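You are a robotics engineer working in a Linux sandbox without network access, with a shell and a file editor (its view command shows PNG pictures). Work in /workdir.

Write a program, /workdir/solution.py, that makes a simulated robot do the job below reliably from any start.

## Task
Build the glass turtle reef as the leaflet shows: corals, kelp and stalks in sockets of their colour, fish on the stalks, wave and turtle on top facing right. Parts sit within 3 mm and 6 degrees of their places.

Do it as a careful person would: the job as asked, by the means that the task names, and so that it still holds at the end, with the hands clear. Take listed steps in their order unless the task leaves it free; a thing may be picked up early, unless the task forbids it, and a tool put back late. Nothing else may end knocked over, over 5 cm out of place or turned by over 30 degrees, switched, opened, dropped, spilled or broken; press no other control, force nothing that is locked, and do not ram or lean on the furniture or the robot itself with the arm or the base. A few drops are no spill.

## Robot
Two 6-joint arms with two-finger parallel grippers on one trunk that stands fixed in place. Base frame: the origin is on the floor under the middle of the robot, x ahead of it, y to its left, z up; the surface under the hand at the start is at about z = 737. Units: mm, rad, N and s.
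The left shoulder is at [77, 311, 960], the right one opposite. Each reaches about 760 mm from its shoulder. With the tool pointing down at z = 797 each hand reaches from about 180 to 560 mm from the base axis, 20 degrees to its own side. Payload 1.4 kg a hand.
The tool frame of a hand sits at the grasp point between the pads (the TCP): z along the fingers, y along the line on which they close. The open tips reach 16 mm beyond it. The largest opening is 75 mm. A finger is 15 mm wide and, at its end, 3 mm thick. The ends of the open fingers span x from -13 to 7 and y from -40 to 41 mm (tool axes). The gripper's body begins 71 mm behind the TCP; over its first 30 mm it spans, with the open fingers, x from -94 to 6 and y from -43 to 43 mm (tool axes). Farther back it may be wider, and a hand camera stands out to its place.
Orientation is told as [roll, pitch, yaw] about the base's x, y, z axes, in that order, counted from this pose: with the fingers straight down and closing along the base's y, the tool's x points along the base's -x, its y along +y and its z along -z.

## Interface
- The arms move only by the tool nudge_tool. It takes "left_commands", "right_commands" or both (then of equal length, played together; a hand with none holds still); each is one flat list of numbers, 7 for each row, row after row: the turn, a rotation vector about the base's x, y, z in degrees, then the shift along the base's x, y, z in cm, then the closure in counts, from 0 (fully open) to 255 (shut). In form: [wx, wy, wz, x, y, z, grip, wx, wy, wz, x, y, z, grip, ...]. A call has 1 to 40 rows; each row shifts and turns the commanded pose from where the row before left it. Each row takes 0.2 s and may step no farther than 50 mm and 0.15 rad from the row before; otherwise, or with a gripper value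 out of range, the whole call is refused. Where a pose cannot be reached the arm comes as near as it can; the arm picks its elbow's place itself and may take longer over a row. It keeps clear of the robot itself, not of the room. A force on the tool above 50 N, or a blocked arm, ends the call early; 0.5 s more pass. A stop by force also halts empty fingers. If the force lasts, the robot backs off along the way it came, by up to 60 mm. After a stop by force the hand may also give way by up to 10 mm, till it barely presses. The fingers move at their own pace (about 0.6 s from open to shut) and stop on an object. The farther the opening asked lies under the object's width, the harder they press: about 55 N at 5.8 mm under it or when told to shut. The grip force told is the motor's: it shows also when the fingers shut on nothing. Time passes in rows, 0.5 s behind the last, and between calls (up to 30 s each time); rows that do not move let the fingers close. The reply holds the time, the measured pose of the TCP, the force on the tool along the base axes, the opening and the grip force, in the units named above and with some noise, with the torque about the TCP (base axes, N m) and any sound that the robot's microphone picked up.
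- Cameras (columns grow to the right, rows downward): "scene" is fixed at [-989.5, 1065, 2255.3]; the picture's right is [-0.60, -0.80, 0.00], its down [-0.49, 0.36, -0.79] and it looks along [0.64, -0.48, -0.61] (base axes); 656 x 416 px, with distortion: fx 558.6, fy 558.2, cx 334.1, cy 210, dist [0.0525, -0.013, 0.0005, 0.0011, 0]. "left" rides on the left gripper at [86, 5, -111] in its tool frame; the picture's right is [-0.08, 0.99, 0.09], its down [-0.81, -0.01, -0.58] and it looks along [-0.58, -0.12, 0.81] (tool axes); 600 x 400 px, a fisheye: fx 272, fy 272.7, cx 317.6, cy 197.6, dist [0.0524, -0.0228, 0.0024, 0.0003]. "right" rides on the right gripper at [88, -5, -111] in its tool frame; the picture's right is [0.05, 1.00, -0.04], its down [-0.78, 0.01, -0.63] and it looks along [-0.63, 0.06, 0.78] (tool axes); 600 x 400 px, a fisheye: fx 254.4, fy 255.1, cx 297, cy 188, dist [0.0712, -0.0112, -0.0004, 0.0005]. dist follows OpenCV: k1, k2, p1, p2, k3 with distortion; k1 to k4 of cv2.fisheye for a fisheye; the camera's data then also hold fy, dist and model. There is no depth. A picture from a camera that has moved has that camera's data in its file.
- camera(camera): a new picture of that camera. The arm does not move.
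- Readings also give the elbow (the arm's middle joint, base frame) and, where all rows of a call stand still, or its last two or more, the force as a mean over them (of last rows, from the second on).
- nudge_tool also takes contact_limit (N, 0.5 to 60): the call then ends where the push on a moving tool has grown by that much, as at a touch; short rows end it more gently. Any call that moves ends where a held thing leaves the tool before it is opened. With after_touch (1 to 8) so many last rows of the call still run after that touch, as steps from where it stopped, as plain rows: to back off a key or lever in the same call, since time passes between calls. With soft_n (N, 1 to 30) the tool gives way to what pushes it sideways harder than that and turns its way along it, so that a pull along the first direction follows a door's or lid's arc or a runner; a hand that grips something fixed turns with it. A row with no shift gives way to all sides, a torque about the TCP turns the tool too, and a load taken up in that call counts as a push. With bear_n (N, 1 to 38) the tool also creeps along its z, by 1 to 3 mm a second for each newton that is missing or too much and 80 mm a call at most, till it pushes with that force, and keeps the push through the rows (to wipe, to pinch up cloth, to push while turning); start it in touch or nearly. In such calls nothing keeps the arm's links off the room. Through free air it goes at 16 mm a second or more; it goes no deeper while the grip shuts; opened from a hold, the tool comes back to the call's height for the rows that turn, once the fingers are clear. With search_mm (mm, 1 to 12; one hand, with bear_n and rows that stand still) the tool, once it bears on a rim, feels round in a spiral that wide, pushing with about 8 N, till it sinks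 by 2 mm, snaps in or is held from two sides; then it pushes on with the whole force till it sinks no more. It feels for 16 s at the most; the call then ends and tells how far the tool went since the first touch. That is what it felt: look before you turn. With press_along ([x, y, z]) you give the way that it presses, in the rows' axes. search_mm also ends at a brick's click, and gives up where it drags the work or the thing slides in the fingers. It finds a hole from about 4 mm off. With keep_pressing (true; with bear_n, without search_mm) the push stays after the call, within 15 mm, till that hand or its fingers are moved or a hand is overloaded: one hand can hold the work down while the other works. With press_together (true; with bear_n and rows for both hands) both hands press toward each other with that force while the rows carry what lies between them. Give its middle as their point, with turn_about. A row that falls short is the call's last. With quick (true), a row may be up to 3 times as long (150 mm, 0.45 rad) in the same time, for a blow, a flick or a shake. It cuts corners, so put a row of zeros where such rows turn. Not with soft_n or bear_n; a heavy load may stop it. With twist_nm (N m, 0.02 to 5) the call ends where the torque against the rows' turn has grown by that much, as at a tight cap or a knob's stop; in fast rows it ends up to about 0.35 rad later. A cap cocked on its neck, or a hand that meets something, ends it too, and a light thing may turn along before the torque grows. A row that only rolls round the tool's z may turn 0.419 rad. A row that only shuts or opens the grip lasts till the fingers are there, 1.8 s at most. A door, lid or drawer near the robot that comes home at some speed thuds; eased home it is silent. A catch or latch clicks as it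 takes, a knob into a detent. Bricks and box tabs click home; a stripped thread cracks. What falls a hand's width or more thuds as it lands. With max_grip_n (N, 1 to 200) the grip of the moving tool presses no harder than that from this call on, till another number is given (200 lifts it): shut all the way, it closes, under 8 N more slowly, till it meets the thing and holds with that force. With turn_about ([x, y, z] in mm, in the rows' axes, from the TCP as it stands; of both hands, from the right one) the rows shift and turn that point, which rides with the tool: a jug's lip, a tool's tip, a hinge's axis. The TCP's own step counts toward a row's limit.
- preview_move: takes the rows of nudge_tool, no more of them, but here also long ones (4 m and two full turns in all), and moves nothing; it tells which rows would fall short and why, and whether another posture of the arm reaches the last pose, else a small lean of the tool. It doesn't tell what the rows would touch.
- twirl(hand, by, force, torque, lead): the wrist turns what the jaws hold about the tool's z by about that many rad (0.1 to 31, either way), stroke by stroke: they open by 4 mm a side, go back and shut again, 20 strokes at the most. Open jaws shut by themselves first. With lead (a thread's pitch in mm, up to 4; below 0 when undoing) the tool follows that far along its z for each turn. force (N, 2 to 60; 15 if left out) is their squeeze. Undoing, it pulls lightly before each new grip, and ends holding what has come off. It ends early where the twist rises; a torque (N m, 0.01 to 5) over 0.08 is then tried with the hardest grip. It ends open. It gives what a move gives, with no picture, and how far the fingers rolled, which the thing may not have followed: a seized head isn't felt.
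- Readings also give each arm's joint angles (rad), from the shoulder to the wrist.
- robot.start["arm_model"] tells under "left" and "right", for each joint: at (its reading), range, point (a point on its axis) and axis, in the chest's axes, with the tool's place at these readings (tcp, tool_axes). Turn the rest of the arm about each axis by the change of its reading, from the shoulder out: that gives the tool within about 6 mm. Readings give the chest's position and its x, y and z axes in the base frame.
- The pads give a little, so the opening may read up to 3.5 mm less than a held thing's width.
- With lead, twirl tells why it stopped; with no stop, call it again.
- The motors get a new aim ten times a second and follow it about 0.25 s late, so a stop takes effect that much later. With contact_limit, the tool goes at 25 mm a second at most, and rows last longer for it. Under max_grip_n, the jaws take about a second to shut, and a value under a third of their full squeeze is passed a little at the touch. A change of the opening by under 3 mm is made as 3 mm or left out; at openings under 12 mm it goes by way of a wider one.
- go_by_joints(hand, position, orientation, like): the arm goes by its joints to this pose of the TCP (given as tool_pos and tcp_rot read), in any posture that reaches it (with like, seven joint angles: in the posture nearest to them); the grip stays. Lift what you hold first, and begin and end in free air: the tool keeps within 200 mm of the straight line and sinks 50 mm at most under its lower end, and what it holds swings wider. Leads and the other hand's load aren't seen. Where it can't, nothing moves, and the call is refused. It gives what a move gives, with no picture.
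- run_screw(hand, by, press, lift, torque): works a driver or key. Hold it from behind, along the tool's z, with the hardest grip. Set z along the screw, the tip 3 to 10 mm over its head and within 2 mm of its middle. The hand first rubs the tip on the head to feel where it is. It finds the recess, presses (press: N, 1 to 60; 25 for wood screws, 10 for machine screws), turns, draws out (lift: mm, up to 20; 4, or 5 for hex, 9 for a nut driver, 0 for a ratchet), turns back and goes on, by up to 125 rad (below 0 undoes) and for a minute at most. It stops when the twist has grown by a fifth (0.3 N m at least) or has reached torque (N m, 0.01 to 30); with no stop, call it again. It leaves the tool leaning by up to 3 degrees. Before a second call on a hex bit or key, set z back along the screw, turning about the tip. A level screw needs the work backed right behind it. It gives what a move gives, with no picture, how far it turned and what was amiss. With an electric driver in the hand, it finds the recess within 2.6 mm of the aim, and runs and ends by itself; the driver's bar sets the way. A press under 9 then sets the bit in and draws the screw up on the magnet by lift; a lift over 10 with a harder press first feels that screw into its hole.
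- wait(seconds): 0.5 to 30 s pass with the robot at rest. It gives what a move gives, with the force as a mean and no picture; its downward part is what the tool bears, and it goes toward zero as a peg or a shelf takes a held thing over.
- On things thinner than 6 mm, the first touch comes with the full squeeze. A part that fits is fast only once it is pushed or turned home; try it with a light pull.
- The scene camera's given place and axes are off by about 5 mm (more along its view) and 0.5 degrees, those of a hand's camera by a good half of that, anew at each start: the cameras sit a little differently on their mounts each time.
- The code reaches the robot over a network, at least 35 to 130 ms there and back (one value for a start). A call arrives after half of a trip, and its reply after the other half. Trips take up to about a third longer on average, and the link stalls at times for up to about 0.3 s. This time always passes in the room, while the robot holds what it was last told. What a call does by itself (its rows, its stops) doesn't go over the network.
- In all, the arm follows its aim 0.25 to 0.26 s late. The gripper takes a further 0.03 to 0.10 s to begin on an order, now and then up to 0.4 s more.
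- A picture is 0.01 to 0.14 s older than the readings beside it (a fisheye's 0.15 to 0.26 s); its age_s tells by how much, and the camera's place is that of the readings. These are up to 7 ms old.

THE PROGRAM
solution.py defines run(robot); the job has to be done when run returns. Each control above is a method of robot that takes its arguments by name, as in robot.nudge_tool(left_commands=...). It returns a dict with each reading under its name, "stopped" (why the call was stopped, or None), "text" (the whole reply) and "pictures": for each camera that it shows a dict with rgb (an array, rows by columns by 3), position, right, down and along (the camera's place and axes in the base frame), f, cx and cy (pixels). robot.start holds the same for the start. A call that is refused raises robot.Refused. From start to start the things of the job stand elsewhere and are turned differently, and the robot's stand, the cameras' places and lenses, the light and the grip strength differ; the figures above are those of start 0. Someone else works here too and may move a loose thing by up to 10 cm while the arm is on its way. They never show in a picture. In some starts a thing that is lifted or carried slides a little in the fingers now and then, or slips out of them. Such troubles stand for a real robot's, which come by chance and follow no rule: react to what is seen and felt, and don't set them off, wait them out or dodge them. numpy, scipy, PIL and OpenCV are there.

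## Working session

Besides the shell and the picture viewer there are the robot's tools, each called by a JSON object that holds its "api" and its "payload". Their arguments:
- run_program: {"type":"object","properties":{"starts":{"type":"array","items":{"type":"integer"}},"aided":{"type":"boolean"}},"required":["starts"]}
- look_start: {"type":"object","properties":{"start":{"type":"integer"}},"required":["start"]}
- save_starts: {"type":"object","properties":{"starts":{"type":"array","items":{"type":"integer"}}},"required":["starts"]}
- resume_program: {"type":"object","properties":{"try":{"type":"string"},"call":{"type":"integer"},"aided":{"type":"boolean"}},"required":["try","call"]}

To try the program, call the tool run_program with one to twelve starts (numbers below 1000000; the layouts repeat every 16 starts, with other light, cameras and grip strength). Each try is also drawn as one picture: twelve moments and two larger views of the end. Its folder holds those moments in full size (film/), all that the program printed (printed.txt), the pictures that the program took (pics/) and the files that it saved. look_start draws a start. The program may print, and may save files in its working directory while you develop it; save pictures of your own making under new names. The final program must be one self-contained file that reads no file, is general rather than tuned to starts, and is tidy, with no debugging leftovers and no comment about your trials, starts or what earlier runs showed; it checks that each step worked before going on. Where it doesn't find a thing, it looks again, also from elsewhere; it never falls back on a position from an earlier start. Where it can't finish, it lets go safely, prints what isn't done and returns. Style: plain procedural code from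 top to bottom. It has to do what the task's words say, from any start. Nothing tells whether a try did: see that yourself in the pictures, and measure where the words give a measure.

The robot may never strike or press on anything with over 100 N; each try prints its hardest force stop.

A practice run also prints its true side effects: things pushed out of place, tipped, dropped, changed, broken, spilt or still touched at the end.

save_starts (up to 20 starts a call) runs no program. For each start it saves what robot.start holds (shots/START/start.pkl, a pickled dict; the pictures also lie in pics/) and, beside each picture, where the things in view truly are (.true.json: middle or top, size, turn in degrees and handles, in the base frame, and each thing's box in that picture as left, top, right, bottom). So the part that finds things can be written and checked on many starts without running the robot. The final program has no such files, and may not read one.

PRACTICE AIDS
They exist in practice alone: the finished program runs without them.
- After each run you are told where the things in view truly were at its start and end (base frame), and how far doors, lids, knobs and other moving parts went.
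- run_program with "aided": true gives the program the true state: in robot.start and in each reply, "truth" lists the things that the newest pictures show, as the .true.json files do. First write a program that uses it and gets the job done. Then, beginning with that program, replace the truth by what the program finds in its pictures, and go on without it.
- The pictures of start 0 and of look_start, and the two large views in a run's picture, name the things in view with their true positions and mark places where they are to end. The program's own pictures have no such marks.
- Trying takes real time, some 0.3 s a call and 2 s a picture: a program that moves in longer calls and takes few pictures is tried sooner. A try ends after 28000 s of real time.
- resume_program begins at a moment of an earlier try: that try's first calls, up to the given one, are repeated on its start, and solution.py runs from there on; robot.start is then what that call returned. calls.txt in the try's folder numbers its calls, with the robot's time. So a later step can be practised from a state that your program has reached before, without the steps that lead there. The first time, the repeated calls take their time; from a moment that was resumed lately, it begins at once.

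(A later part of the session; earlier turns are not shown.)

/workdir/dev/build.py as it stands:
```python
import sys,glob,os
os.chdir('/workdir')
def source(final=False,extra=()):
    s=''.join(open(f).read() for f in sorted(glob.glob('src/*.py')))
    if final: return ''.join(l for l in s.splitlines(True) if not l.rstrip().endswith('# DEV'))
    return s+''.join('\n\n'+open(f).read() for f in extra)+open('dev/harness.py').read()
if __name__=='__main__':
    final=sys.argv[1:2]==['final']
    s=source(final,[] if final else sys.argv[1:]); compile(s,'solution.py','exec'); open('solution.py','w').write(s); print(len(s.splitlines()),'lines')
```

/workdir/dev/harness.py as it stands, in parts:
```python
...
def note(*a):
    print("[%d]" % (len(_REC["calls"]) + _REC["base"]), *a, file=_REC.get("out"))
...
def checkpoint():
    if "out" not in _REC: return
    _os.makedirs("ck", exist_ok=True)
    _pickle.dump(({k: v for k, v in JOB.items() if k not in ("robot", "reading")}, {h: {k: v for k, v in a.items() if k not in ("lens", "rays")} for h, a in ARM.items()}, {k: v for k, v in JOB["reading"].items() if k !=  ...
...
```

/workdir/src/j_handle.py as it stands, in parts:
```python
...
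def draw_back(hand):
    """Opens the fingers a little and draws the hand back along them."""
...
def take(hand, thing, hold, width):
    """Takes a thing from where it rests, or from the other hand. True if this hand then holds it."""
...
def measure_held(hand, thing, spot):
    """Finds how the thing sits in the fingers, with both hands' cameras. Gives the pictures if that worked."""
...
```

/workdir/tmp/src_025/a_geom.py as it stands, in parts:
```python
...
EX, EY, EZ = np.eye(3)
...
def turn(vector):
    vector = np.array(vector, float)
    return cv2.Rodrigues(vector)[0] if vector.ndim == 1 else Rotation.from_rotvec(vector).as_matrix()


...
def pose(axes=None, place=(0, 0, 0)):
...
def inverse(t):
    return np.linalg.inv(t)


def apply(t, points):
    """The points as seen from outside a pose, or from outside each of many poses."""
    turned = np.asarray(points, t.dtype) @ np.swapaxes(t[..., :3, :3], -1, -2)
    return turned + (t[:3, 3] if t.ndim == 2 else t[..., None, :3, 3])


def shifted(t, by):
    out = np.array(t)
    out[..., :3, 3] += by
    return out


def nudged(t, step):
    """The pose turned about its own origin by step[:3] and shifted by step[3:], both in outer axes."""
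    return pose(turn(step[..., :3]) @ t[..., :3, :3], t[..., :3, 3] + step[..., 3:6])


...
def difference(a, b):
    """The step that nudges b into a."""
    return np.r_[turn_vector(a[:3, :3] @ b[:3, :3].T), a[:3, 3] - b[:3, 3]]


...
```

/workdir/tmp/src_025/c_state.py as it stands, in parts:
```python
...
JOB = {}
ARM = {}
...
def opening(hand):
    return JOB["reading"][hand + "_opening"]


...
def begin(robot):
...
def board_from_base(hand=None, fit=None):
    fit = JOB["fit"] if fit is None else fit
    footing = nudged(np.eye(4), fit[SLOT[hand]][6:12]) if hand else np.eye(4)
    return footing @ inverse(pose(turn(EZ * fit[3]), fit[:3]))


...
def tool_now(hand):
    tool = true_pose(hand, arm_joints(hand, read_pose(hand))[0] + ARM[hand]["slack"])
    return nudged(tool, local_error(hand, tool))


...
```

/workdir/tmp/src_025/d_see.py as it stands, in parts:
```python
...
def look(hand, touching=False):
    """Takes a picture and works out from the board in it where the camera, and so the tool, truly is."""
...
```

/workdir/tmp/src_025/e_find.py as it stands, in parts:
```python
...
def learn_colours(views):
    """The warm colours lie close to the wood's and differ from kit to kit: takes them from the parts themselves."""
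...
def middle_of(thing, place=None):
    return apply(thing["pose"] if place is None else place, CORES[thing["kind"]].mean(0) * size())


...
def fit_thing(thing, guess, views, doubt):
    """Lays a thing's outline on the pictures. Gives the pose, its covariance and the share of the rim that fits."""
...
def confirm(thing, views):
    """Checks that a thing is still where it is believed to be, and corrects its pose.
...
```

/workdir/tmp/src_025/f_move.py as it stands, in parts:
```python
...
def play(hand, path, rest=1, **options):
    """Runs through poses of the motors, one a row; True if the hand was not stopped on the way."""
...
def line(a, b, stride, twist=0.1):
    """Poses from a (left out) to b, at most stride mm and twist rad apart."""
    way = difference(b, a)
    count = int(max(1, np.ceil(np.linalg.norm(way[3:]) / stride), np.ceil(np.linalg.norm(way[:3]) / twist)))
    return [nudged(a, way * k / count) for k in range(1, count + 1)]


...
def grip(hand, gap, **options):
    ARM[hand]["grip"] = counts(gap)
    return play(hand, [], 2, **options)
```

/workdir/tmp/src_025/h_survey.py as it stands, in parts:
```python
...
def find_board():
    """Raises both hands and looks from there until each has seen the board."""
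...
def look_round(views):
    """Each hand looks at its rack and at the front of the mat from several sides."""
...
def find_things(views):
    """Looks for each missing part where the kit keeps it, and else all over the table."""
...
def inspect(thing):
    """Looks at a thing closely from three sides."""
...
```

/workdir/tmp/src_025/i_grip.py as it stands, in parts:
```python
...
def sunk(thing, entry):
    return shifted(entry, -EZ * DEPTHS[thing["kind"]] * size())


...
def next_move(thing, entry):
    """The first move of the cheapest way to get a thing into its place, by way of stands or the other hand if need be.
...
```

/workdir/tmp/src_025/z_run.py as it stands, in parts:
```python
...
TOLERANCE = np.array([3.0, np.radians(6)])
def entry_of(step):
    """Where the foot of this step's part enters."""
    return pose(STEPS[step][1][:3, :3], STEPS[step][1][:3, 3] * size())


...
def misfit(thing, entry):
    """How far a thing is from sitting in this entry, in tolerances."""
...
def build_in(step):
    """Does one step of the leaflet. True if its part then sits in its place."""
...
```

```bash
cd /workdir && dev/evr 025_start169 915 1230 | grep -E "TAKE|HELD|UPRIGHT|CONFIRM fish 2|PLAN" | cut -c1-130 | head -60; sed -n '/^\[965\]/,/^\[986\]/p' runs/025_start169/notes.txt | cut -c1-170
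```

```text
[917] PLAN 16 fish 1.0 [0.78 92.4 58.21] ['left', 14.35]
[929] TAKE fish left gap 14.3 of 14.4 lean 6 [0. 0. 13.86]
[935] HELD fish 2 0.75 sd 0.5 [0.1 -4.22 -0.48 -0.34 0.2 0.19]
[945] CONFIRM fish 2 0.70 [0.48 -0.02 -1.31 -0.09 0.16 -0.2]
[949] UPRIGHT [0.66 0.25 -1.8 -0.4 -0.16 0.03]
[953] CONFIRM fish 2 0.78 [0.66 5.4 1.9 4.96 0.03 0.9]
[953] PLAN 16 fish 1.1 [0.94 92.1 59.18] ['left', 14.35]
[964] TAKE fish left gap 14.3 of 14.4 lean 9 [-0. 0. 13.86]
[970] HELD fish 2 0.59 sd 0.8 [1.8 0.74 -0.27 -0.87 0.65 -0.17]
[982] CONFIRM fish 2 0.57 [0.28 0.48 0.2 0.2 -0.8 0.15]
[984] UPRIGHT [0.49 -0.57 -0.15 -0.19 0.09 0.52]
[988] CONFIRM fish 2 0.73 [0.06 0.93 -3.36 4.89 -0.62 0.81]
[988] PLAN 16 fish 1.6 [1.08 91.71 59.57] ['left', 14.35]
[999] TAKE fish left gap 14.3 of 14.4 lean 1 [0. 0. 13.86]
[1005] HELD fish 2 0.62 sd 0.7 [-0.32 -1.21 0.01 0.86 -0.19 0.12]
[1017] CONFIRM fish 2 0.51 [-0.02 0.16 0.03 0.21 -0.31 0.33]
[1021] UPRIGHT [-0.37 -3.02 -0.27 0.63 -0.07 0.]
[1025] CONFIRM fish 2 0.72 [-0.04 1.36 0.76 4.42 0.1 0.61]
[1025] PLAN 16 fish 0.8 [1.43 92.25 58.85] ['left', 14.35]
[1032] TAKE fish left gap 14.3 of 14.4 lean 1 [0. 0. 13.86]
[1037] HELD fish 2 0.74 sd 0.5 [1.5 3.39 0.81 -1.18 0.29 0.5]
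[1049] CONFIRM fish 2 0.78 [0.09 0.79 1.84 -0.6 -0.41 0.29]
[1053] UPRIGHT [0.09 -0.2 1.56 0.14 -0.5 0.55]
[1057] CONFIRM fish 2 0.69 [2.59 2.3 -1.36 4.12 -0.78 0.75]
[1057] PLAN 16 fish 1.6 [0.63 90.94 59.54] ['left', 14.35]
[1064] TAKE fish left gap 14.3 of 14.4 lean 3 [0. 0. 13.86]
[1069] HELD fish 2 0.71 sd 0.4 [1.74 -2.71 1.62 -0.16 0.57 -0.43]
[1081] CONFIRM fish 2 0.65 [0.14 -0.09 1.34 0.17 0.1 0.23]
[1085] UPRIGHT [0.08 -1.91 0.83 0.16 -0.03 0.48]
[1089] CONFIRM fish 2 0.70 [0.49 4.09 -1.08 3.9 0.09 0.38]
[1089] PLAN 16 fish 0.8 [0.44 92.3 59.1] ['left', 14.35]
[1095] TAKE fish left gap 14.3 of 14.4 lean 3 [-0. 0. 13.86]
[1100] HELD fish 2 0.76 sd 0.5 [0.7 3.19 0.48 -0.53 -0.08 -0.25]
[1109] CONFIRM fish 2 0.74 [0.23 0.33 0.83 0.11 -0.02 -0.17]
[1113] UPRIGHT [0.82 0.65 0.72 -0.24 0.75 0.27]
[1117] CONFIRM fish 2 0.72 [1.22 2.43 7.63 4.24 -1.85 0.79]
[1117] PLAN 16 fish 1.7 [0.38 91.13 59.3] ['left', 14.35]
[1127] TAKE fish left gap 14.3 of 14.4 lean 4 [0. -0. 13.86]
[1132] HELD fish 2 0.75 sd 0.4 [1.41 2.1 0.62 -0.41 0.17 0.14]
[1141] CONFIRM fish 2 0.66 [0.35 0.4 1.46 -0.55 0.02 0.36]
[1145] UPRIGHT [0.94 0.96 1. -0.09 -0.4 0.4]
[1149] CONFIRM fish 2 0.85 [-0.46 6.01 -3.32 3.93 0.85 0.35]
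[1149] PLAN 16 fish 1.1 [0.21 92.68 58.99] ['left', 14.35]
[1159] TAKE fish left gap 14.3 of 14.4 lean 8 [0. -0. 13.86]
[1168] HELD fish 3 0.65 sd 0.6 [1.48 4.45 -2.24 0.7 0.24 1.59]
[1184] UPRIGHT [0.71 -0.96 0.27 1.86 -0.14 0.15]
[1189] PLAN 16 fish 1.1 [0.42 92.36 59.03] ['left', 14.35]
[1201] TAKE fish left gap 14.3 of 14.4 lean 10 [0. 0. 13.86]
[1206] HELD fish 2 0.67 sd 0.7 [-0.13 6.53 -1.97 0.42 -0.16 0.84]
[1218] CONFIRM fish 2 0.62 [0.03 0.29 0.19 0.07 -0.23 0.13]
[1220] UPRIGHT [0.3 -0.01 -0.21 -0.21 0.05 0.78]
[1224] CONFIRM fish 2 0.84 [-0.41 1.71 1.2 2.75 -0.6 -0.71]
[965]  move left 3 at [ 1.23 91.51 80.23] lag [-0.48  1.63 -0.97] 0.7 F [0.2, -0.7, 0.2] gap 13.9 32.8  
[966] look left 150/272  [-0.02 -0.01 -0.05  0.1  -0.86 -0.12] 
[967] route right 3 4.0 39 [5 5] [60.   37.54]
[968]  move right 40 at [-95.32  17.1  162.23] lag [ 1.41  2.25 -0.72] 0.5 F [-1.5, -2.6, -0.8] gap 28.6 0.2  
[969]  move right 2 at [-95.65  17.33 162.33] lag [ 1.51  2.15 -0.82] 0.4 F [-1.1, -1.0, -0.4] gap 28.6 0.0  
[970] look right 145/206  [ 0.09  0.1   0.03  0.35 -0.02 -0.17] 
[970] HELD fish 2 share 0.59 sd 0.8 [ 1.8   0.74 -0.27 -0.87  0.65 -0.17]
[971]  move left 10 at [-12.58  90.88  80.11] lag [-0.52  1.27 -0.03] 1.1 F [2.1, -0.4, -0.1] gap 13.9 33.2  
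[972]  move left 2 at [-12.61  90.89  79.9 ] lag [-0.94  1.88 -0.79] 0.7 F [0.8, 0.0, 0.2] gap 13.9 32.9  
[973]  move left 2 at [-11.64  91.23  79.77] lag [-2.36  2.43 -1.5 ] 0.6 F [2.0, -0.4, 2.7] gap 13.9 33.1  
[974]  move left 2 at [-11.96  91.4   79.56] lag [-3.32  3.11 -2.  ] 0.6 F [1.5, -0.3, 3.3] gap 13.9 32.8  
[975]  move left 2 at [-11.82  92.79  79.19] lag [-4.53  2.38 -2.27] 0.6 F [1.0, 0.0, 4.3] gap 13.9 33.2  
[976]  move left 10 at [-4.08 90.93 80.5 ] lag [-1.28  1.21  0.37] 0.6 F [-2.3, 0.8, -0.1] gap 13.9 33.2  
[977]  move left 2 at [-4.64 92.07 80.28] lag [-1.78  1.07 -0.3 ] 0.6 F [1.3, 0.4, -0.2] gap 13.9 32.5  
[978]  move left 2 at [-4.44 92.02 80.03] lag [-2.58  1.21 -0.68] 0.5 F [1.5, -0.2, 2.4] gap 13.9 33.6  
[979]  move left 2 at [-3.66 91.83 79.81] lag [-4.2   1.51 -0.88] 0.7 F [3.3, -0.3, 4.6] gap 13.9 32.9  
[980]  move left 2 at [-4.82 92.13 79.76] lag [-4.55  1.68 -1.1 ] 0.9 F [2.5, -0.8, 4.6] gap 13.9 33.1  
[981] look left 152/259  [ 0.05 -0.09  0.03  0.69 -0.31  0.04] 
[982] look right 147/216  [ 0.11  0.07  0.01  0.26 -0.17 -0.01] 
[982] CONFIRM fish 2 share 0.57 [ 0.28  0.48  0.2   0.2  -0.8   0.15]
[983]  move left 2 at [-4.39 92.69 79.85] lag [-5.7   2.06 -1.53] 0.9 F [3.1, 0.4, 6.2] gap 13.9 32.9  
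[984]  move left 2 at [-5.99 93.09 79.75] lag [-5.34  1.89 -1.92] 0.9 F [1.5, -0.7, 5.9] gap 13.9 32.9  
[984] UPRIGHT [ 0.49 -0.57 -0.15 -0.19  0.09  0.52]
[985]  move left 3 at [-8.66 93.78 78.58] lag [-2.64  1.19 -0.92] 0.6 F [-0.6, -0.2, 0.2] gap 23.8 0.1  
[986]  move left 10 at [-19.78  93.47 119.95] lag [-1.03  1.4   1.81] 0.7 F [-1.1, -0.1, -0.3] gap 23.8 0.0  
```

```bash
cd /workdir && cat > dev/t_up.py <<'E'
import re,sys,numpy as np
def vec(s): return np.array([float(x) for x in re.findall(r'-?\d+\.?\d*',s)])
rows=[]
for d in sys.argv[1:]:
    L=open(d+'/notes.txt').read().splitlines()
    for i,l in enumerate(L):
        if 'UPRIGHT [' not in l: continue
        mv=lambda s:(vec(s.split('at')[1].split('lag')[0]),vec(s.split('lag')[1].split(']')[0]),vec(s.split(' F ')[1].split(']')[0]),float(s.split('gap')[1].split()[0]))
        a=mv(next(x for x in L[i::-1] if ' move ' in x)); b=mv(next(x for x in L[i:] if ' move ' in x))
        c=next((x for x in L[i:i+12] if 'CONFIRM fish' in x),None)
        if not c: continue
        up=vec(l.split('UPRIGHT')[1]); ch=vec(c.split('[')[2]); step=int(next(x for x in L[i::-1] if ' PLAN ' in x).split()[2])
        fw={15:(0,1),16:(-1,0),17:(1,0)}[step]; fw=np.array(fw); sd=np.array([-fw[1],fw[0]])
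        end=up+ch
        rows.append((np.hypot(*end[3:5]),d[-3:],step,'w%.0f'%a[3],'Fz %.1f'%(a[2][2]-b[2][2]),'jump f%.1f s%.1f z%.1f'%((b[0]-a[0])[:2]@fw,(b[0]-a[0])[:2]@sd,(b[0]-a[0])[2]),'held f%.1f z%.1f p%.1f'%(up[3:5]@fw,up[5],up[:2]@sd),'end f%.1f s%.1f z%.1f pitch %.1f yaw %.1f'%(end[3:5]@fw,end[3:5]@sd,end[5],end[:2]@sd,end[2])))
for r in sorted(rows): print('%.1f'%r[0],*r[1:])
E
python3 dev/t_up.py runs/025_*
```

```text
0.2 164 16 w32 Fz 3.8 jump f-0.3 s0.0 z-0.1 held f0.7 z-0.2 p0.4 end f-0.0 s0.2 z-0.5 pitch -0.7 yaw 1.6
0.2 163 15 w14 Fz 4.7 jump f1.7 s2.5 z-2.8 held f0.2 z0.2 p1.0 end f0.2 s-0.1 z-0.0 pitch -1.3 yaw 2.4
0.2 162 17 w14 Fz 2.6 jump f0.6 s-0.5 z-0.2 held f0.2 z0.3 p0.8 end f-0.2 s0.2 z-0.4 pitch 0.3 yaw -1.8
0.2 167 16 w14 Fz 3.9 jump f1.0 s-0.6 z-0.9 held f-0.0 z-0.5 p0.1 end f0.2 s0.1 z0.0 pitch -0.8 yaw 0.7
0.2 161 17 w14 Fz 5.8 jump f-1.6 s1.2 z-1.7 held f0.5 z0.3 p-0.3 end f-0.0 s-0.2 z0.2 pitch -1.0 yaw -0.8
0.2 171 15 w14 Fz 1.1 jump f0.5 s1.0 z-1.7 held f0.1 z0.6 p0.9 end f0.1 s-0.2 z-0.0 pitch -1.2 yaw 0.3
0.3 171 17 w14 Fz -0.1 jump f0.9 s-0.1 z-1.4 held f0.5 z0.3 p1.4 end f-0.2 s0.2 z-0.4 pitch -0.2 yaw 0.1
0.3 169 15 w14 Fz 1.6 jump f0.3 s0.4 z-1.5 held f-0.4 z0.3 p0.4 end f-0.3 s0.1 z0.1 pitch -0.4 yaw 1.6
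0.3 162 16 w14 Fz 2.6 jump f1.7 s-0.9 z-1.4 held f0.4 z0.0 p0.8 end f-0.3 s-0.0 z0.0 pitch -0.3 yaw 0.2
0.3 166 17 w32 Fz 1.4 jump f-0.4 s0.4 z-0.6 held f-0.2 z0.5 p0.1 end f-0.2 s-0.2 z-0.1 pitch -0.3 yaw -0.6
0.4 168 17 w14 Fz 4.5 jump f0.8 s0.4 z1.2 held f0.3 z0.1 p-0.6 end f-0.2 s0.3 z0.0 pitch -0.4 yaw -0.1
0.4 165 15 w33 Fz 7.5 jump f0.1 s-0.1 z1.1 held f0.2 z-0.4 p0.5 end f-0.4 s0.2 z-0.4 pitch 0.4 yaw -0.8
0.5 160 15 w14 Fz 0.9 jump f0.5 s-0.6 z-1.9 held f0.5 z0.3 p0.5 end f-0.2 s0.4 z-0.1 pitch -0.9 yaw 1.2
0.5 161 15 w14 Fz 3.2 jump f0.6 s1.0 z-1.1 held f-0.1 z0.5 p-0.0 end f-0.5 s0.1 z0.3 pitch -1.1 yaw 1.3
0.5 162 15 w14 Fz -0.3 jump f-0.7 s-0.1 z-0.3 held f-0.2 z-0.1 p0.3 end f-0.5 s-0.1 z-0.4 pitch -0.5 yaw 0.2
0.5 160 16 w14 Fz 0.1 jump f-2.2 s1.3 z0.7 held f0.2 z0.6 p-0.3 end f-0.5 s-0.1 z0.0 pitch -1.5 yaw 1.5
0.5 162 17 w14 Fz -0.8 jump f-0.8 s0.3 z-0.1 held f-0.4 z0.5 p1.0 end f-0.2 s0.5 z-0.0 pitch -5.6 yaw -1.7
0.5 161 16 w14 Fz 3.4 jump f0.8 s0.2 z-0.2 held f0.1 z-0.1 p-0.8 end f-0.5 s-0.3 z-0.2 pitch -0.8 yaw 1.3
0.6 167 15 w14 Fz 2.9 jump f0.1 s-0.2 z0.2 held f-0.2 z0.3 p-0.0 end f-0.5 s0.3 z-0.2 pitch -0.3 yaw -0.2
0.6 171 16 w14 Fz 1.8 jump f-0.0 s0.0 z-1.5 held f0.7 z0.3 p0.6 end f-0.5 s0.2 z0.0 pitch -1.6 yaw 1.4
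0.6 163 17 w14 Fz 5.9 jump f-3.6 s2.5 z-2.0 held f0.8 z0.3 p-0.9 end f-0.4 s-0.4 z0.1 pitch -1.3 yaw -2.4
0.6 167 17 w33 Fz 1.5 jump f-0.4 s0.3 z-0.5 held f0.2 z0.4 p-0.6 end f-0.4 s0.5 z-0.3 pitch -0.4 yaw -0.5
0.6 160 15 w14 Fz 2.1 jump f0.5 s0.8 z-0.7 held f0.2 z0.2 p-0.2 end f-0.6 s-0.0 z0.3 pitch -5.9 yaw 0.2
0.6 160 17 w14 Fz 1.2 jump f-0.5 s0.7 z-0.1 held f-0.0 z0.1 p-0.6 end f-0.5 s0.4 z0.2 pitch -1.5 yaw 0.6
0.7 169 17 w14 Fz 7.5 jump f-1.2 s0.3 z-1.6 held f0.9 z0.7 p-1.6 end f-0.6 s0.2 z0.4 pitch -2.6 yaw -1.7
0.9 163 16 w14 Fz 5.5 jump f0.4 s0.3 z-0.7 held f0.3 z0.2 p0.8 end f-0.9 s0.1 z-0.2 pitch -0.9 yaw -0.7
1.0 168 15 w33 Fz 0.6 jump f-0.1 s0.4 z-1.8 held f0.0 z0.1 p-0.2 end f-0.4 s0.9 z-0.3 pitch -0.8 yaw -1.7
1.0 165 17 w14 Fz 1.1 jump f-1.1 s-2.0 z-1.3 held f-0.2 z-0.2 p2.0 end f-0.8 s0.6 z0.2 pitch 1.1 yaw -0.5
1.1 165 16 w14 Fz 1.8 jump f-0.2 s0.6 z-0.1 held f0.3 z-0.3 p0.2 end f-0.4 s1.0 z-1.0 pitch -0.4 yaw 1.9
1.1 170 15 w35 Fz 0.3 jump f0.0 s-1.1 z0.1 held f-0.1 z-0.1 p-0.8 end f-0.5 s-1.0 z0.1 pitch -5.3 yaw 5.9
1.1 166 15 w30 Fz -0.4 jump f-110.6 s-100.1 z-100.4 held f-0.6 z-0.1 p0.8 end f-1.1 s0.4 z-0.0 pitch -0.4 yaw -1.0
1.2 166 15 w14 Fz 0.4 jump f0.7 s1.2 z-0.7 held f-0.2 z-0.0 p0.4 end f-1.2 s0.1 z0.4 pitch -3.6 yaw 1.1
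1.2 160 15 w33 Fz -0.6 jump f0.1 s-1.1 z0.4 held f0.1 z0.0 p0.8 end f-1.0 s0.6 z0.1 pitch -6.3 yaw 13.4
1.2 164 15 w14 Fz -0.5 jump f-0.1 s0.1 z-0.1 held f0.2 z0.5 p0.4 end f-1.1 s0.6 z0.3 pitch -4.2 yaw 0.2
1.2 165 17 w33 Fz 0.9 jump f-0.6 s-0.5 z0.1 held f0.3 z0.6 p0.8 end f-1.2 s0.3 z-0.1 pitch -2.7 yaw -2.1
1.5 168 16 w14 Fz 2.5 jump f1.6 s1.7 z-2.7 held f-1.2 z0.5 p0.6 end f-1.4 s-0.0 z0.2 pitch -4.6 yaw 2.8
1.5 164 17 w14 Fz 0.6 jump f-0.1 s0.1 z-0.4 held f0.4 z0.6 p-0.7 end f-1.2 s0.8 z0.3 pitch -2.0 yaw -0.2
1.6 164 17 w14 Fz 1.6 jump f0.1 s-0.0 z-2.3 held f-0.2 z0.6 p-1.4 end f-1.4 s0.8 z0.7 pitch -8.2 yaw 0.2
1.6 166 16 w14 Fz 4.7 jump f0.7 s-0.1 z-0.4 held f-0.1 z0.1 p1.4 end f-1.4 s0.7 z-0.3 pitch -0.0 yaw -0.3
1.6 165 15 w14 Fz 3.7 jump f1.3 s0.5 z0.5 held f0.1 z0.1 p1.3 end f-1.6 s-0.3 z-0.0 pitch -1.6 yaw 1.1
1.6 164 17 w32 Fz 0.2 jump f-0.1 s-0.2 z-0.3 held f0.7 z-0.2 p-0.2 end f-1.6 s-0.5 z0.4 pitch -5.3 yaw -0.2
1.8 165 16 w14 Fz 0.4 jump f1.9 s-0.3 z-1.2 held f-0.2 z0.3 p-0.3 end f-1.8 s-0.0 z-0.1 pitch -2.9 yaw -0.1
2.0 168 16 w14 Fz -0.5 jump f-0.6 s-0.0 z0.8 held f1.0 z-0.1 p0.6 end f-1.9 s0.2 z-0.0 pitch -2.1 yaw -4.1
2.0 169 16 w14 Fz 2.3 jump f-1.1 s0.9 z-0.9 held f0.8 z0.5 p1.0 end f-1.9 s-0.4 z-0.1 pitch -1.6 yaw -3.6
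2.2 168 16 w14 Fz 4.0 jump f5.3 s-2.1 z-3.8 held f-0.2 z0.5 p2.1 end f-2.2 s0.1 z0.3 pitch 0.4 yaw -2.0
2.3 168 17 w34 Fz 3.1 jump f-0.1 s-0.0 z-0.1 held f0.2 z0.1 p0.6 end f-2.2 s0.6 z-0.2 pitch -1.6 yaw -0.7
2.3 170 15 w35 Fz 3.0 jump f-0.6 s1.3 z0.1 held f-0.1 z-0.2 p-0.9 end f-2.2 s0.8 z0.7 pitch -1.5 yaw -1.1
2.4 168 16 w14 Fz 1.6 jump f2.6 s-1.0 z-3.2 held f0.6 z0.3 p1.0 end f-2.4 s0.2 z0.2 pitch -1.6 yaw -0.1
2.6 165 16 w14 Fz 1.3 jump f0.9 s0.8 z-0.4 held f-0.1 z-0.4 p0.9 end f-2.5 s-0.6 z-0.8 pitch -1.1 yaw 4.8
2.6 169 16 w14 Fz 4.4 jump f2.3 s-0.7 z-1.8 held f0.2 z0.8 p0.0 end f-2.5 s0.5 z0.1 pitch -1.7 yaw 1.0
2.6 170 15 w35 Fz 1.2 jump f-0.5 s1.1 z-2.0 held f-0.0 z-0.3 p-0.3 end f-2.5 s0.9 z0.2 pitch -5.3 yaw -6.1
2.9 161 16 w14 Fz 2.9 jump f0.1 s-0.1 z-1.2 held f1.1 z0.3 p0.0 end f-2.9 s-0.1 z0.1 pitch -9.0 yaw -0.6
2.9 160 15 w17 Fz 0.9 jump f-1.3 s-0.5 z-0.6 held f0.2 z0.2 p0.9 end f-2.9 s0.3 z-0.0 pitch -0.4 yaw -17.9
3.2 160 15 w14 Fz 1.5 jump f0.9 s0.6 z-1.0 held f-0.0 z0.3 p0.9 end f-3.2 s0.6 z-0.0 pitch -0.1 yaw -15.9
3.6 166 15 w14 Fz 1.3 jump f0.8 s0.4 z-0.5 held f0.7 z0.0 p-1.6 end f-3.5 s-0.3 z0.1 pitch -8.2 yaw 0.7
3.6 167 16 w14 Fz 1.7 jump f0.0 s0.2 z-0.7 held f0.3 z0.4 p0.3 end f-3.6 s0.5 z0.2 pitch -2.5 yaw -0.1
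3.7 165 16 w14 Fz 3.3 jump f-0.0 s0.2 z-0.3 held f-0.2 z0.4 p1.8 end f-3.7 s-0.3 z0.6 pitch -1.5 yaw -1.1
3.9 169 16 w14 Fz 5.9 jump f0.1 s0.1 z-1.7 held f0.1 z0.4 p-1.0 end f-3.8 s-0.4 z0.8 pitch -7.0 yaw -2.3
3.9 165 16 w14 Fz -0.1 jump f0.8 s0.0 z-0.8 held f0.5 z0.5 p2.0 end f-3.8 s0.6 z-1.0 pitch 2.2 yaw -1.9
4.0 160 16 w14 Fz -1.1 jump f0.2 s0.2 z-0.2 held f0.1 z0.3 p-0.2 end f-4.0 s-0.4 z0.2 pitch -0.3 yaw 1.6
4.0 169 16 w14 Fz 6.9 jump f3.7 s-0.7 z-1.4 held f-1.9 z0.1 p1.0 end f-4.0 s-0.1 z0.8 pitch -4.7 yaw 0.7
4.1 169 16 w14 Fz 12.3 jump f3.8 s-0.3 z-3.5 held f-0.2 z0.5 p1.9 end f-4.1 s-0.1 z0.9 pitch -2.2 yaw -0.3
4.1 160 16 w14 Fz 4.8 jump f4.2 s-2.5 z-1.8 held f-0.5 z0.4 p1.1 end f-4.1 s-0.0 z0.7 pitch -2.6 yaw 1.3
4.1 160 15 w34 Fz 1.4 jump f1.0 s0.9 z-0.3 held f0.2 z-0.7 p0.1 end f-3.8 s-1.5 z-0.6 pitch -3.9 yaw 3.0
4.1 169 16 w14 Fz 4.7 jump f0.5 s0.5 z-3.3 held f0.2 z0.3 p-0.7 end f-4.0 s1.1 z1.1 pitch -3.1 yaw 8.3
4.2 168 16 w14 Fz 1.2 jump f1.5 s0.0 z-0.9 held f0.6 z-0.1 p0.6 end f-4.2 s0.0 z-0.0 pitch -2.6 yaw -0.9
4.3 165 16 w14 Fz 0.1 jump f1.2 s0.9 z0.6 held f-0.2 z0.1 p-0.0 end f-4.2 s-1.0 z-0.5 pitch -7.5 yaw 11.8
4.4 169 16 w14 Fz 8.7 jump f2.4 s-1.3 z-2.8 held f-0.1 z0.6 p0.2 end f-4.3 s1.3 z1.3 pitch -2.1 yaw 0.2
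4.6 169 16 w14 Fz 2.4 jump f-1.1 s0.5 z-0.8 held f0.4 z0.0 p-0.2 end f-4.6 s0.1 z0.9 pitch -5.7 yaw 0.1
4.7 165 17 w14 Fz -0.3 jump f0.9 s-0.8 z0.6 held f0.2 z-0.1 p-0.1 end f-4.3 s1.8 z-0.5 pitch -2.9 yaw -2.0
4.7 165 17 w14 Fz 2.8 jump f-0.1 s0.4 z-0.1 held f0.3 z0.6 p0.1 end f-4.4 s1.6 z0.8 pitch -1.9 yaw 5.8
4.7 169 16 w14 Fz 5.7 jump f2.7 s-0.7 z-1.2 held f0.2 z0.5 p0.6 end f-4.7 s0.5 z1.3 pitch -0.4 yaw -3.5
5.1 169 16 w14 Fz 6.8 jump f9.8 s-2.0 z-0.1 held f-0.6 z0.0 p3.0 end f-5.0 s-0.0 z0.6 pitch 1.7 yaw 0.5
5.1 165 16 w14 Fz 8.0 jump f3.8 s3.5 z-2.6 held f-0.1 z0.8 p0.2 end f-4.9 s1.6 z1.2 pitch -3.4 yaw 6.3
5.1 165 16 w14 Fz 5.9 jump f3.1 s3.0 z-3.0 held f0.5 z0.4 p1.1 end f-5.0 s1.3 z1.0 pitch -6.2 yaw -1.8
5.4 165 16 w14 Fz -0.1 jump f-0.3 s-0.6 z1.3 held f0.1 z-0.1 p1.1 end f-5.2 s1.1 z0.1 pitch -0.6 yaw 0.3
5.4 165 17 w14 Fz 1.3 jump f-0.3 s-0.1 z-0.2 held f0.5 z-0.1 p0.3 end f-5.2 s1.6 z0.5 pitch -2.5 yaw 0.6
5.5 165 16 w14 Fz 0.4 jump f-0.1 s-0.3 z-0.2 held f0.3 z0.7 p-0.7 end f-5.5 s0.1 z0.8 pitch -3.4 yaw -11.4
5.6 165 16 w14 Fz 7.5 jump f4.7 s2.9 z-2.9 held f0.1 z0.5 p1.6 end f-5.4 s1.4 z1.4 pitch -3.5 yaw -3.9
5.7 165 16 w14 Fz 5.3 jump f-0.4 s-1.4 z0.6 held f0.1 z0.3 p1.1 end f-5.5 s1.5 z0.4 pitch -6.6 yaw 9.1
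5.9 165 16 w14 Fz 2.5 jump f0.5 s0.5 z-1.7 held f-0.1 z0.5 p1.5 end f-5.9 s-0.7 z0.6 pitch -4.9 yaw -2.9
6.1 160 15 w15 Fz 6.2 jump f6.3 s-1.5 z-13.5 held f-1.2 z6.5 p5.0 end f-3.7 s4.9 z1.5 pitch 2.5 yaw 2.7
7.0 165 16 w14 Fz 4.8 jump f11.3 s4.8 z-1.9 held f-0.6 z0.7 p3.5 end f-6.9 s0.9 z0.8 pitch -0.2 yaw -1.0
```

```bash
cd /workdir && grep -n "^def difference" -A4 src/a_geom.py; grep -n "^def nudged" -A4 src/a_geom.py; grep -n "^def swung" -A4 src/a_geom.py; grep -n "^def fit_thing" -A52 src/e_find.py;  grep -n "^def doubt_about" -A10 src/e_find.py
```

```text
68:def difference(a, b):
69-    """The step that nudges b into a."""
70-    return np.r_[turn_vector(a[:3, :3] @ b[:3, :3].T), a[:3, 3] - b[:3, 3]]
71-
72-
58:def nudged(t, step):
59-    """The pose turned about its own origin by step[:3] and shifted by step[3:], both in outer axes."""
60-    return pose(turn(step[..., :3]) @ t[..., :3, :3], t[..., :3, 3] + step[..., 3:6])
61-
62-
63:def swung(pivot, vector):
64-    """The turn about a point."""
65-    return pose(turn(vector), pivot) @ pose(None, -pivot)
66-
67-
212:def fit_thing(thing, guess, views, doubt):
213-    """Lays a thing's outline on the pictures. Gives the pose, its covariance and the share of the rim that fits."""
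214-    place, swell = guess, 0.0
215-    hold = np.linalg.inv(block_diag(doubt, 0.3 ** 2))
216-    frees = [free_sight(view, thing, guess) for view in views]
217-    for reach in (22, 10):
218-        place = slide_rim(thing, place, views, frees, guess, doubt, reach)
219-    for reach in (4, 3, 2):
220-        rims = [find_rim(view, thing, place, free, reach) for view, free in zip(views, frees)]
221-        for _ in range(4):
222-            firmness, pull, fitting = hold.copy(), hold @ np.r_[difference(place, guess), swell], 0
223-            for view, (rows, _) in zip(views, rims):
224-                points = apply(place, rows[:, :3])
225-                miss, slope = edge_misses(view, view["camera"], points, rows[:, 6:], rows[:, 3:5])
226-                slopes, miss = np.c_[np.cross(points - place[:3, 3], slope), slope, np.ones(len(miss))], miss + swell
227-                weight = rows[:, 5] / (1 + (miss / (0.6 * reach)) ** 2) ** 2 / (0.5 * reach) ** 2
228-                firmness += slopes.T @ (slopes * weight[:, None])
229-                pull += slopes.T @ (weight * miss)
230-                fitting += rows[abs(miss) < 1.3, 5].sum()
231-            step = -np.linalg.solve(firmness, pull)
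232-            place, swell = nudged(place, step), swell + step[6]
233-    return place, np.linalg.inv(firmness)[:6, :6], fitting / (sum(expected for _, expected in rims) + 3)
234-
235-
236-def evidence(view, colour, free, blur):
237-    """A map that is 1 where a colour shows, -1 where it does not, and 0 where that is hidden, dark or blurred."""
238-    image = cv2.GaussianBlur(view["image"], (0, 0), 0.7)
239-    seen = likeness(image, colour)
240-    unseen = (1 - cv2.dilate(seen, np.ones((3, 3)))) * ramp(image.max(2) - 45, 20)
241-    return cv2.GaussianBlur((seen - unseen) * free, (0, 0), blur)
242-
243-
244-def support(views, maps, points):
245-    """What the pictures together say for these points having the colour; a no counts more, a far picture less."""
246-    total = 0
247-    for view, seen in zip(views, maps):
248-        local = apply(inverse(view["camera"]).astype(np.float32), points)
249-        value = sample(seen, project(view, local)) / np.maximum((local ** 2).sum(-1) / 330 ** 2, 1)
250-        total = total + np.where(value < 0, 1.5 * value, value)
251-    return total
252-
253-
254-def presence(thing, views, poses):
255-    """For each pose, how well the pictures show the thing's colour in its place: 1 at best, 0 if they can't tell."""
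256-    points = apply(poses, CORES[thing["kind"]] * size())
257-    frees = [free_sight(view, thing, poses[0]) for view in views]
258-    maps = [evidence(view, colour_of(thing), free, 1.0) for view, free in zip(views, frees)]
259-    bare = points[..., 2] > height_at(fixed_heights(), points) + 1
260-    return (support(views, maps, points) * bare).mean(1) / ((support(views, frees, points) * bare).mean(1) + 0.1)
261-
262-
263-def at_rest(thing, place):
264-    """The pose that a thing seen in this pose must have: home in its hole, or a peg with its foot down and its y level."""
205:def doubt_about(place, pivot, spreads):
206-    """The covariance of a pose that may have turned about a pivot and shifted, by so much in the pivot's axes."""
207-    slopes = block_diag(pivot[:3, :3], pivot[:3, :3]) * spreads
208-    slopes[3:, :3] = np.cross(slopes[:3, :3].T, place[:3, 3] - pivot[:3, 3]).T
209-    return slopes @ slopes.T
210-
211-
212-def fit_thing(thing, guess, views, doubt):
213-    """Lays a thing's outline on the pictures. Gives the pose, its covariance and the share of the rim that fits."""
214-    place, swell = guess, 0.0
215-    hold = np.linalg.inv(block_diag(doubt, 0.3 ** 2))
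```

```bash
cd /workdir && cat > dev/x_fish.py <<'E'
_LIMIT=4200
import json as _json
_old_upright=stand_upright
_R=np.random.default_rng(int(_t0:=__import__('time').time()*1000)%100000)
def ease(hand, thing, aim, within):
    for k in range(9):
        if thing["hand"] != hand:
            return
        miss, command = difference(aim, thing["pose"]), ARM[hand]["command"]
        if k and np.linalg.norm(miss[3:] * (1, 1, 0.6)) < within + 0.05 * k:
            return
        step = difference(nudged(thing["pose"], np.r_[miss[:3] * (k == 0), 0.75 * miss[3:] if k == 0 else np.clip(0.7 * miss[3:], -2, 2)]) @ inverse(thing["seat"]), tool_now(hand))
        play(hand, line(command, nudged(command, (step.reshape(2, 3) @ board_from_base(hand)[:3, :3]).ravel()), 1.5), 0)
def tilts():
    out={}
    for t in JOB['reading'].get('truth',[]):
        if 'fish' in t['name']:
            p=apply(board_from_base(),np.array(t['centre'],float)); k=int(np.argmin([np.linalg.norm(entry_of(s)[:2,3]-p[:2]) for s in (15,16,17)]))
            out[t['name'][-4:]+str(15+k)]=[t.get('tilt'),*np.round(p-entry_of(15+k)[:3,3],1).tolist()]
    return out
def rel(thing,place):
    return None if thing['pose'] is None else np.round(difference(inverse(place)@thing['pose'],np.eye(4))*[57.3,57.3,57.3,1,1,1],2).tolist()
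def stand_upright(hand, thing, place, watchers):
    def aim(fwd,pitch,rise): return place @ pose(turn(EY*pitch),(fwd,0,rise))
    v=dict(kind=str(_R.choice(['new','old','press'],p=[.78,.1,.12])),rise=float(_R.choice([.8,2,3.5])),rock=float(_R.choice([.1,.15])),fwd=float(_R.choice([0,1,2])),pitch=float(_R.choice([-.03,.01,.05])),soft=int(_R.integers(2)))
    v.update(step=JOB.get('step'),before=rel(thing,place),width=opening(hand),hand=hand,lean=float(np.degrees(np.arccos(-tool_now(hand)[2,2]))),t0=tilts(),time=JOB['reading']['time_s'])
    if v['before'][3]>-2: ease(hand,thing,aim(-5,-.07,1.5),9)
    if v['kind']=='old':
        _old_upright(hand,thing,place,watchers)
    else:
        if v['kind']=='new': ease(hand,thing,aim(55*v['rock'],v['rock'],v['rise']),1.0)
        ease(hand,thing,aim(v['fwd']+1.5*(v['kind']=='new'),v['pitch'],v['rise']),2.0)
        views=[look(w) for w in watchers]
        if thing['hand']==hand: confirm(thing,views)
        if v['kind']=='new': ease(hand,thing,aim(v['fwd'],v['pitch'],v['rise']),.45)
        else:
            ease(hand,thing,aim(v['fwd']/2-.5,v['pitch'],1),.45); c=ARM[hand]['command']
            play(hand,line(c,shifted(c,-5*EZ),1.5),4); play(hand,[c])
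        v.update(held=rel(thing,place),t1=tilts(),F=JOB['reading'][hand+'_wrist_force'][2])
        if v['soft'] and thing['hand']==hand: grip(hand,0,max_grip_n=2); v['gf']=JOB['reading'][hand+'_grasp_force']
        draw_back(hand)
    if thing['pose'] is None: return False
    views=[look(w) for w in watchers]
    p,_,share=fit_thing(thing,thing['pose'],views,np.diag([.06,.06,.15,3,3,2])**2)
    if share>.3: thing['pose']=p
    v.update(end=rel(thing,place),share=float(share),t2=tilts())
    note('EXP',_json.dumps(v))
    return confirm(thing,views)
def run(robot):
    begin(robot)
    views = look_round(find_board())
    learn_colours(views)
    find_things(views)
    for step in (10,11,12): build_in(step)
    TOLERANCE[:]*=4
    for step in (15,16,17): build_in(step)
    TOLERANCE[:]/=4
    for _ in range(40):
        for step in (15,16,17):
            JOB['step']=step; entry=entry_of(step); JOB['failures'].clear()
            t=next((t for t in JOB['things'] if t['goal']==step),None)
            for k in range(4):
                if t is None or misfit(t,entry)>5: break
                cost,move=next_move(t,entry); note('PLAN',step,'fish',cost); checkpoint()
                if not move: break
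                h=move['hand']; t['misses']=0
                if take(h,t,move["grip"],move["width"]):
                    vs=measure_held(h,t,middle_of(t)); stand_upright(h,t,sunk(t,entry),sorted({x['hand'] for x in vs}) or [h])
                elif t['pose'] is not None:
                    JOB['failures'].append((h,t['pose']@move['grip'])); inspect(t)
E
python3 dev/build.py dev/x_fish.py
```

```text
2179 lines
```

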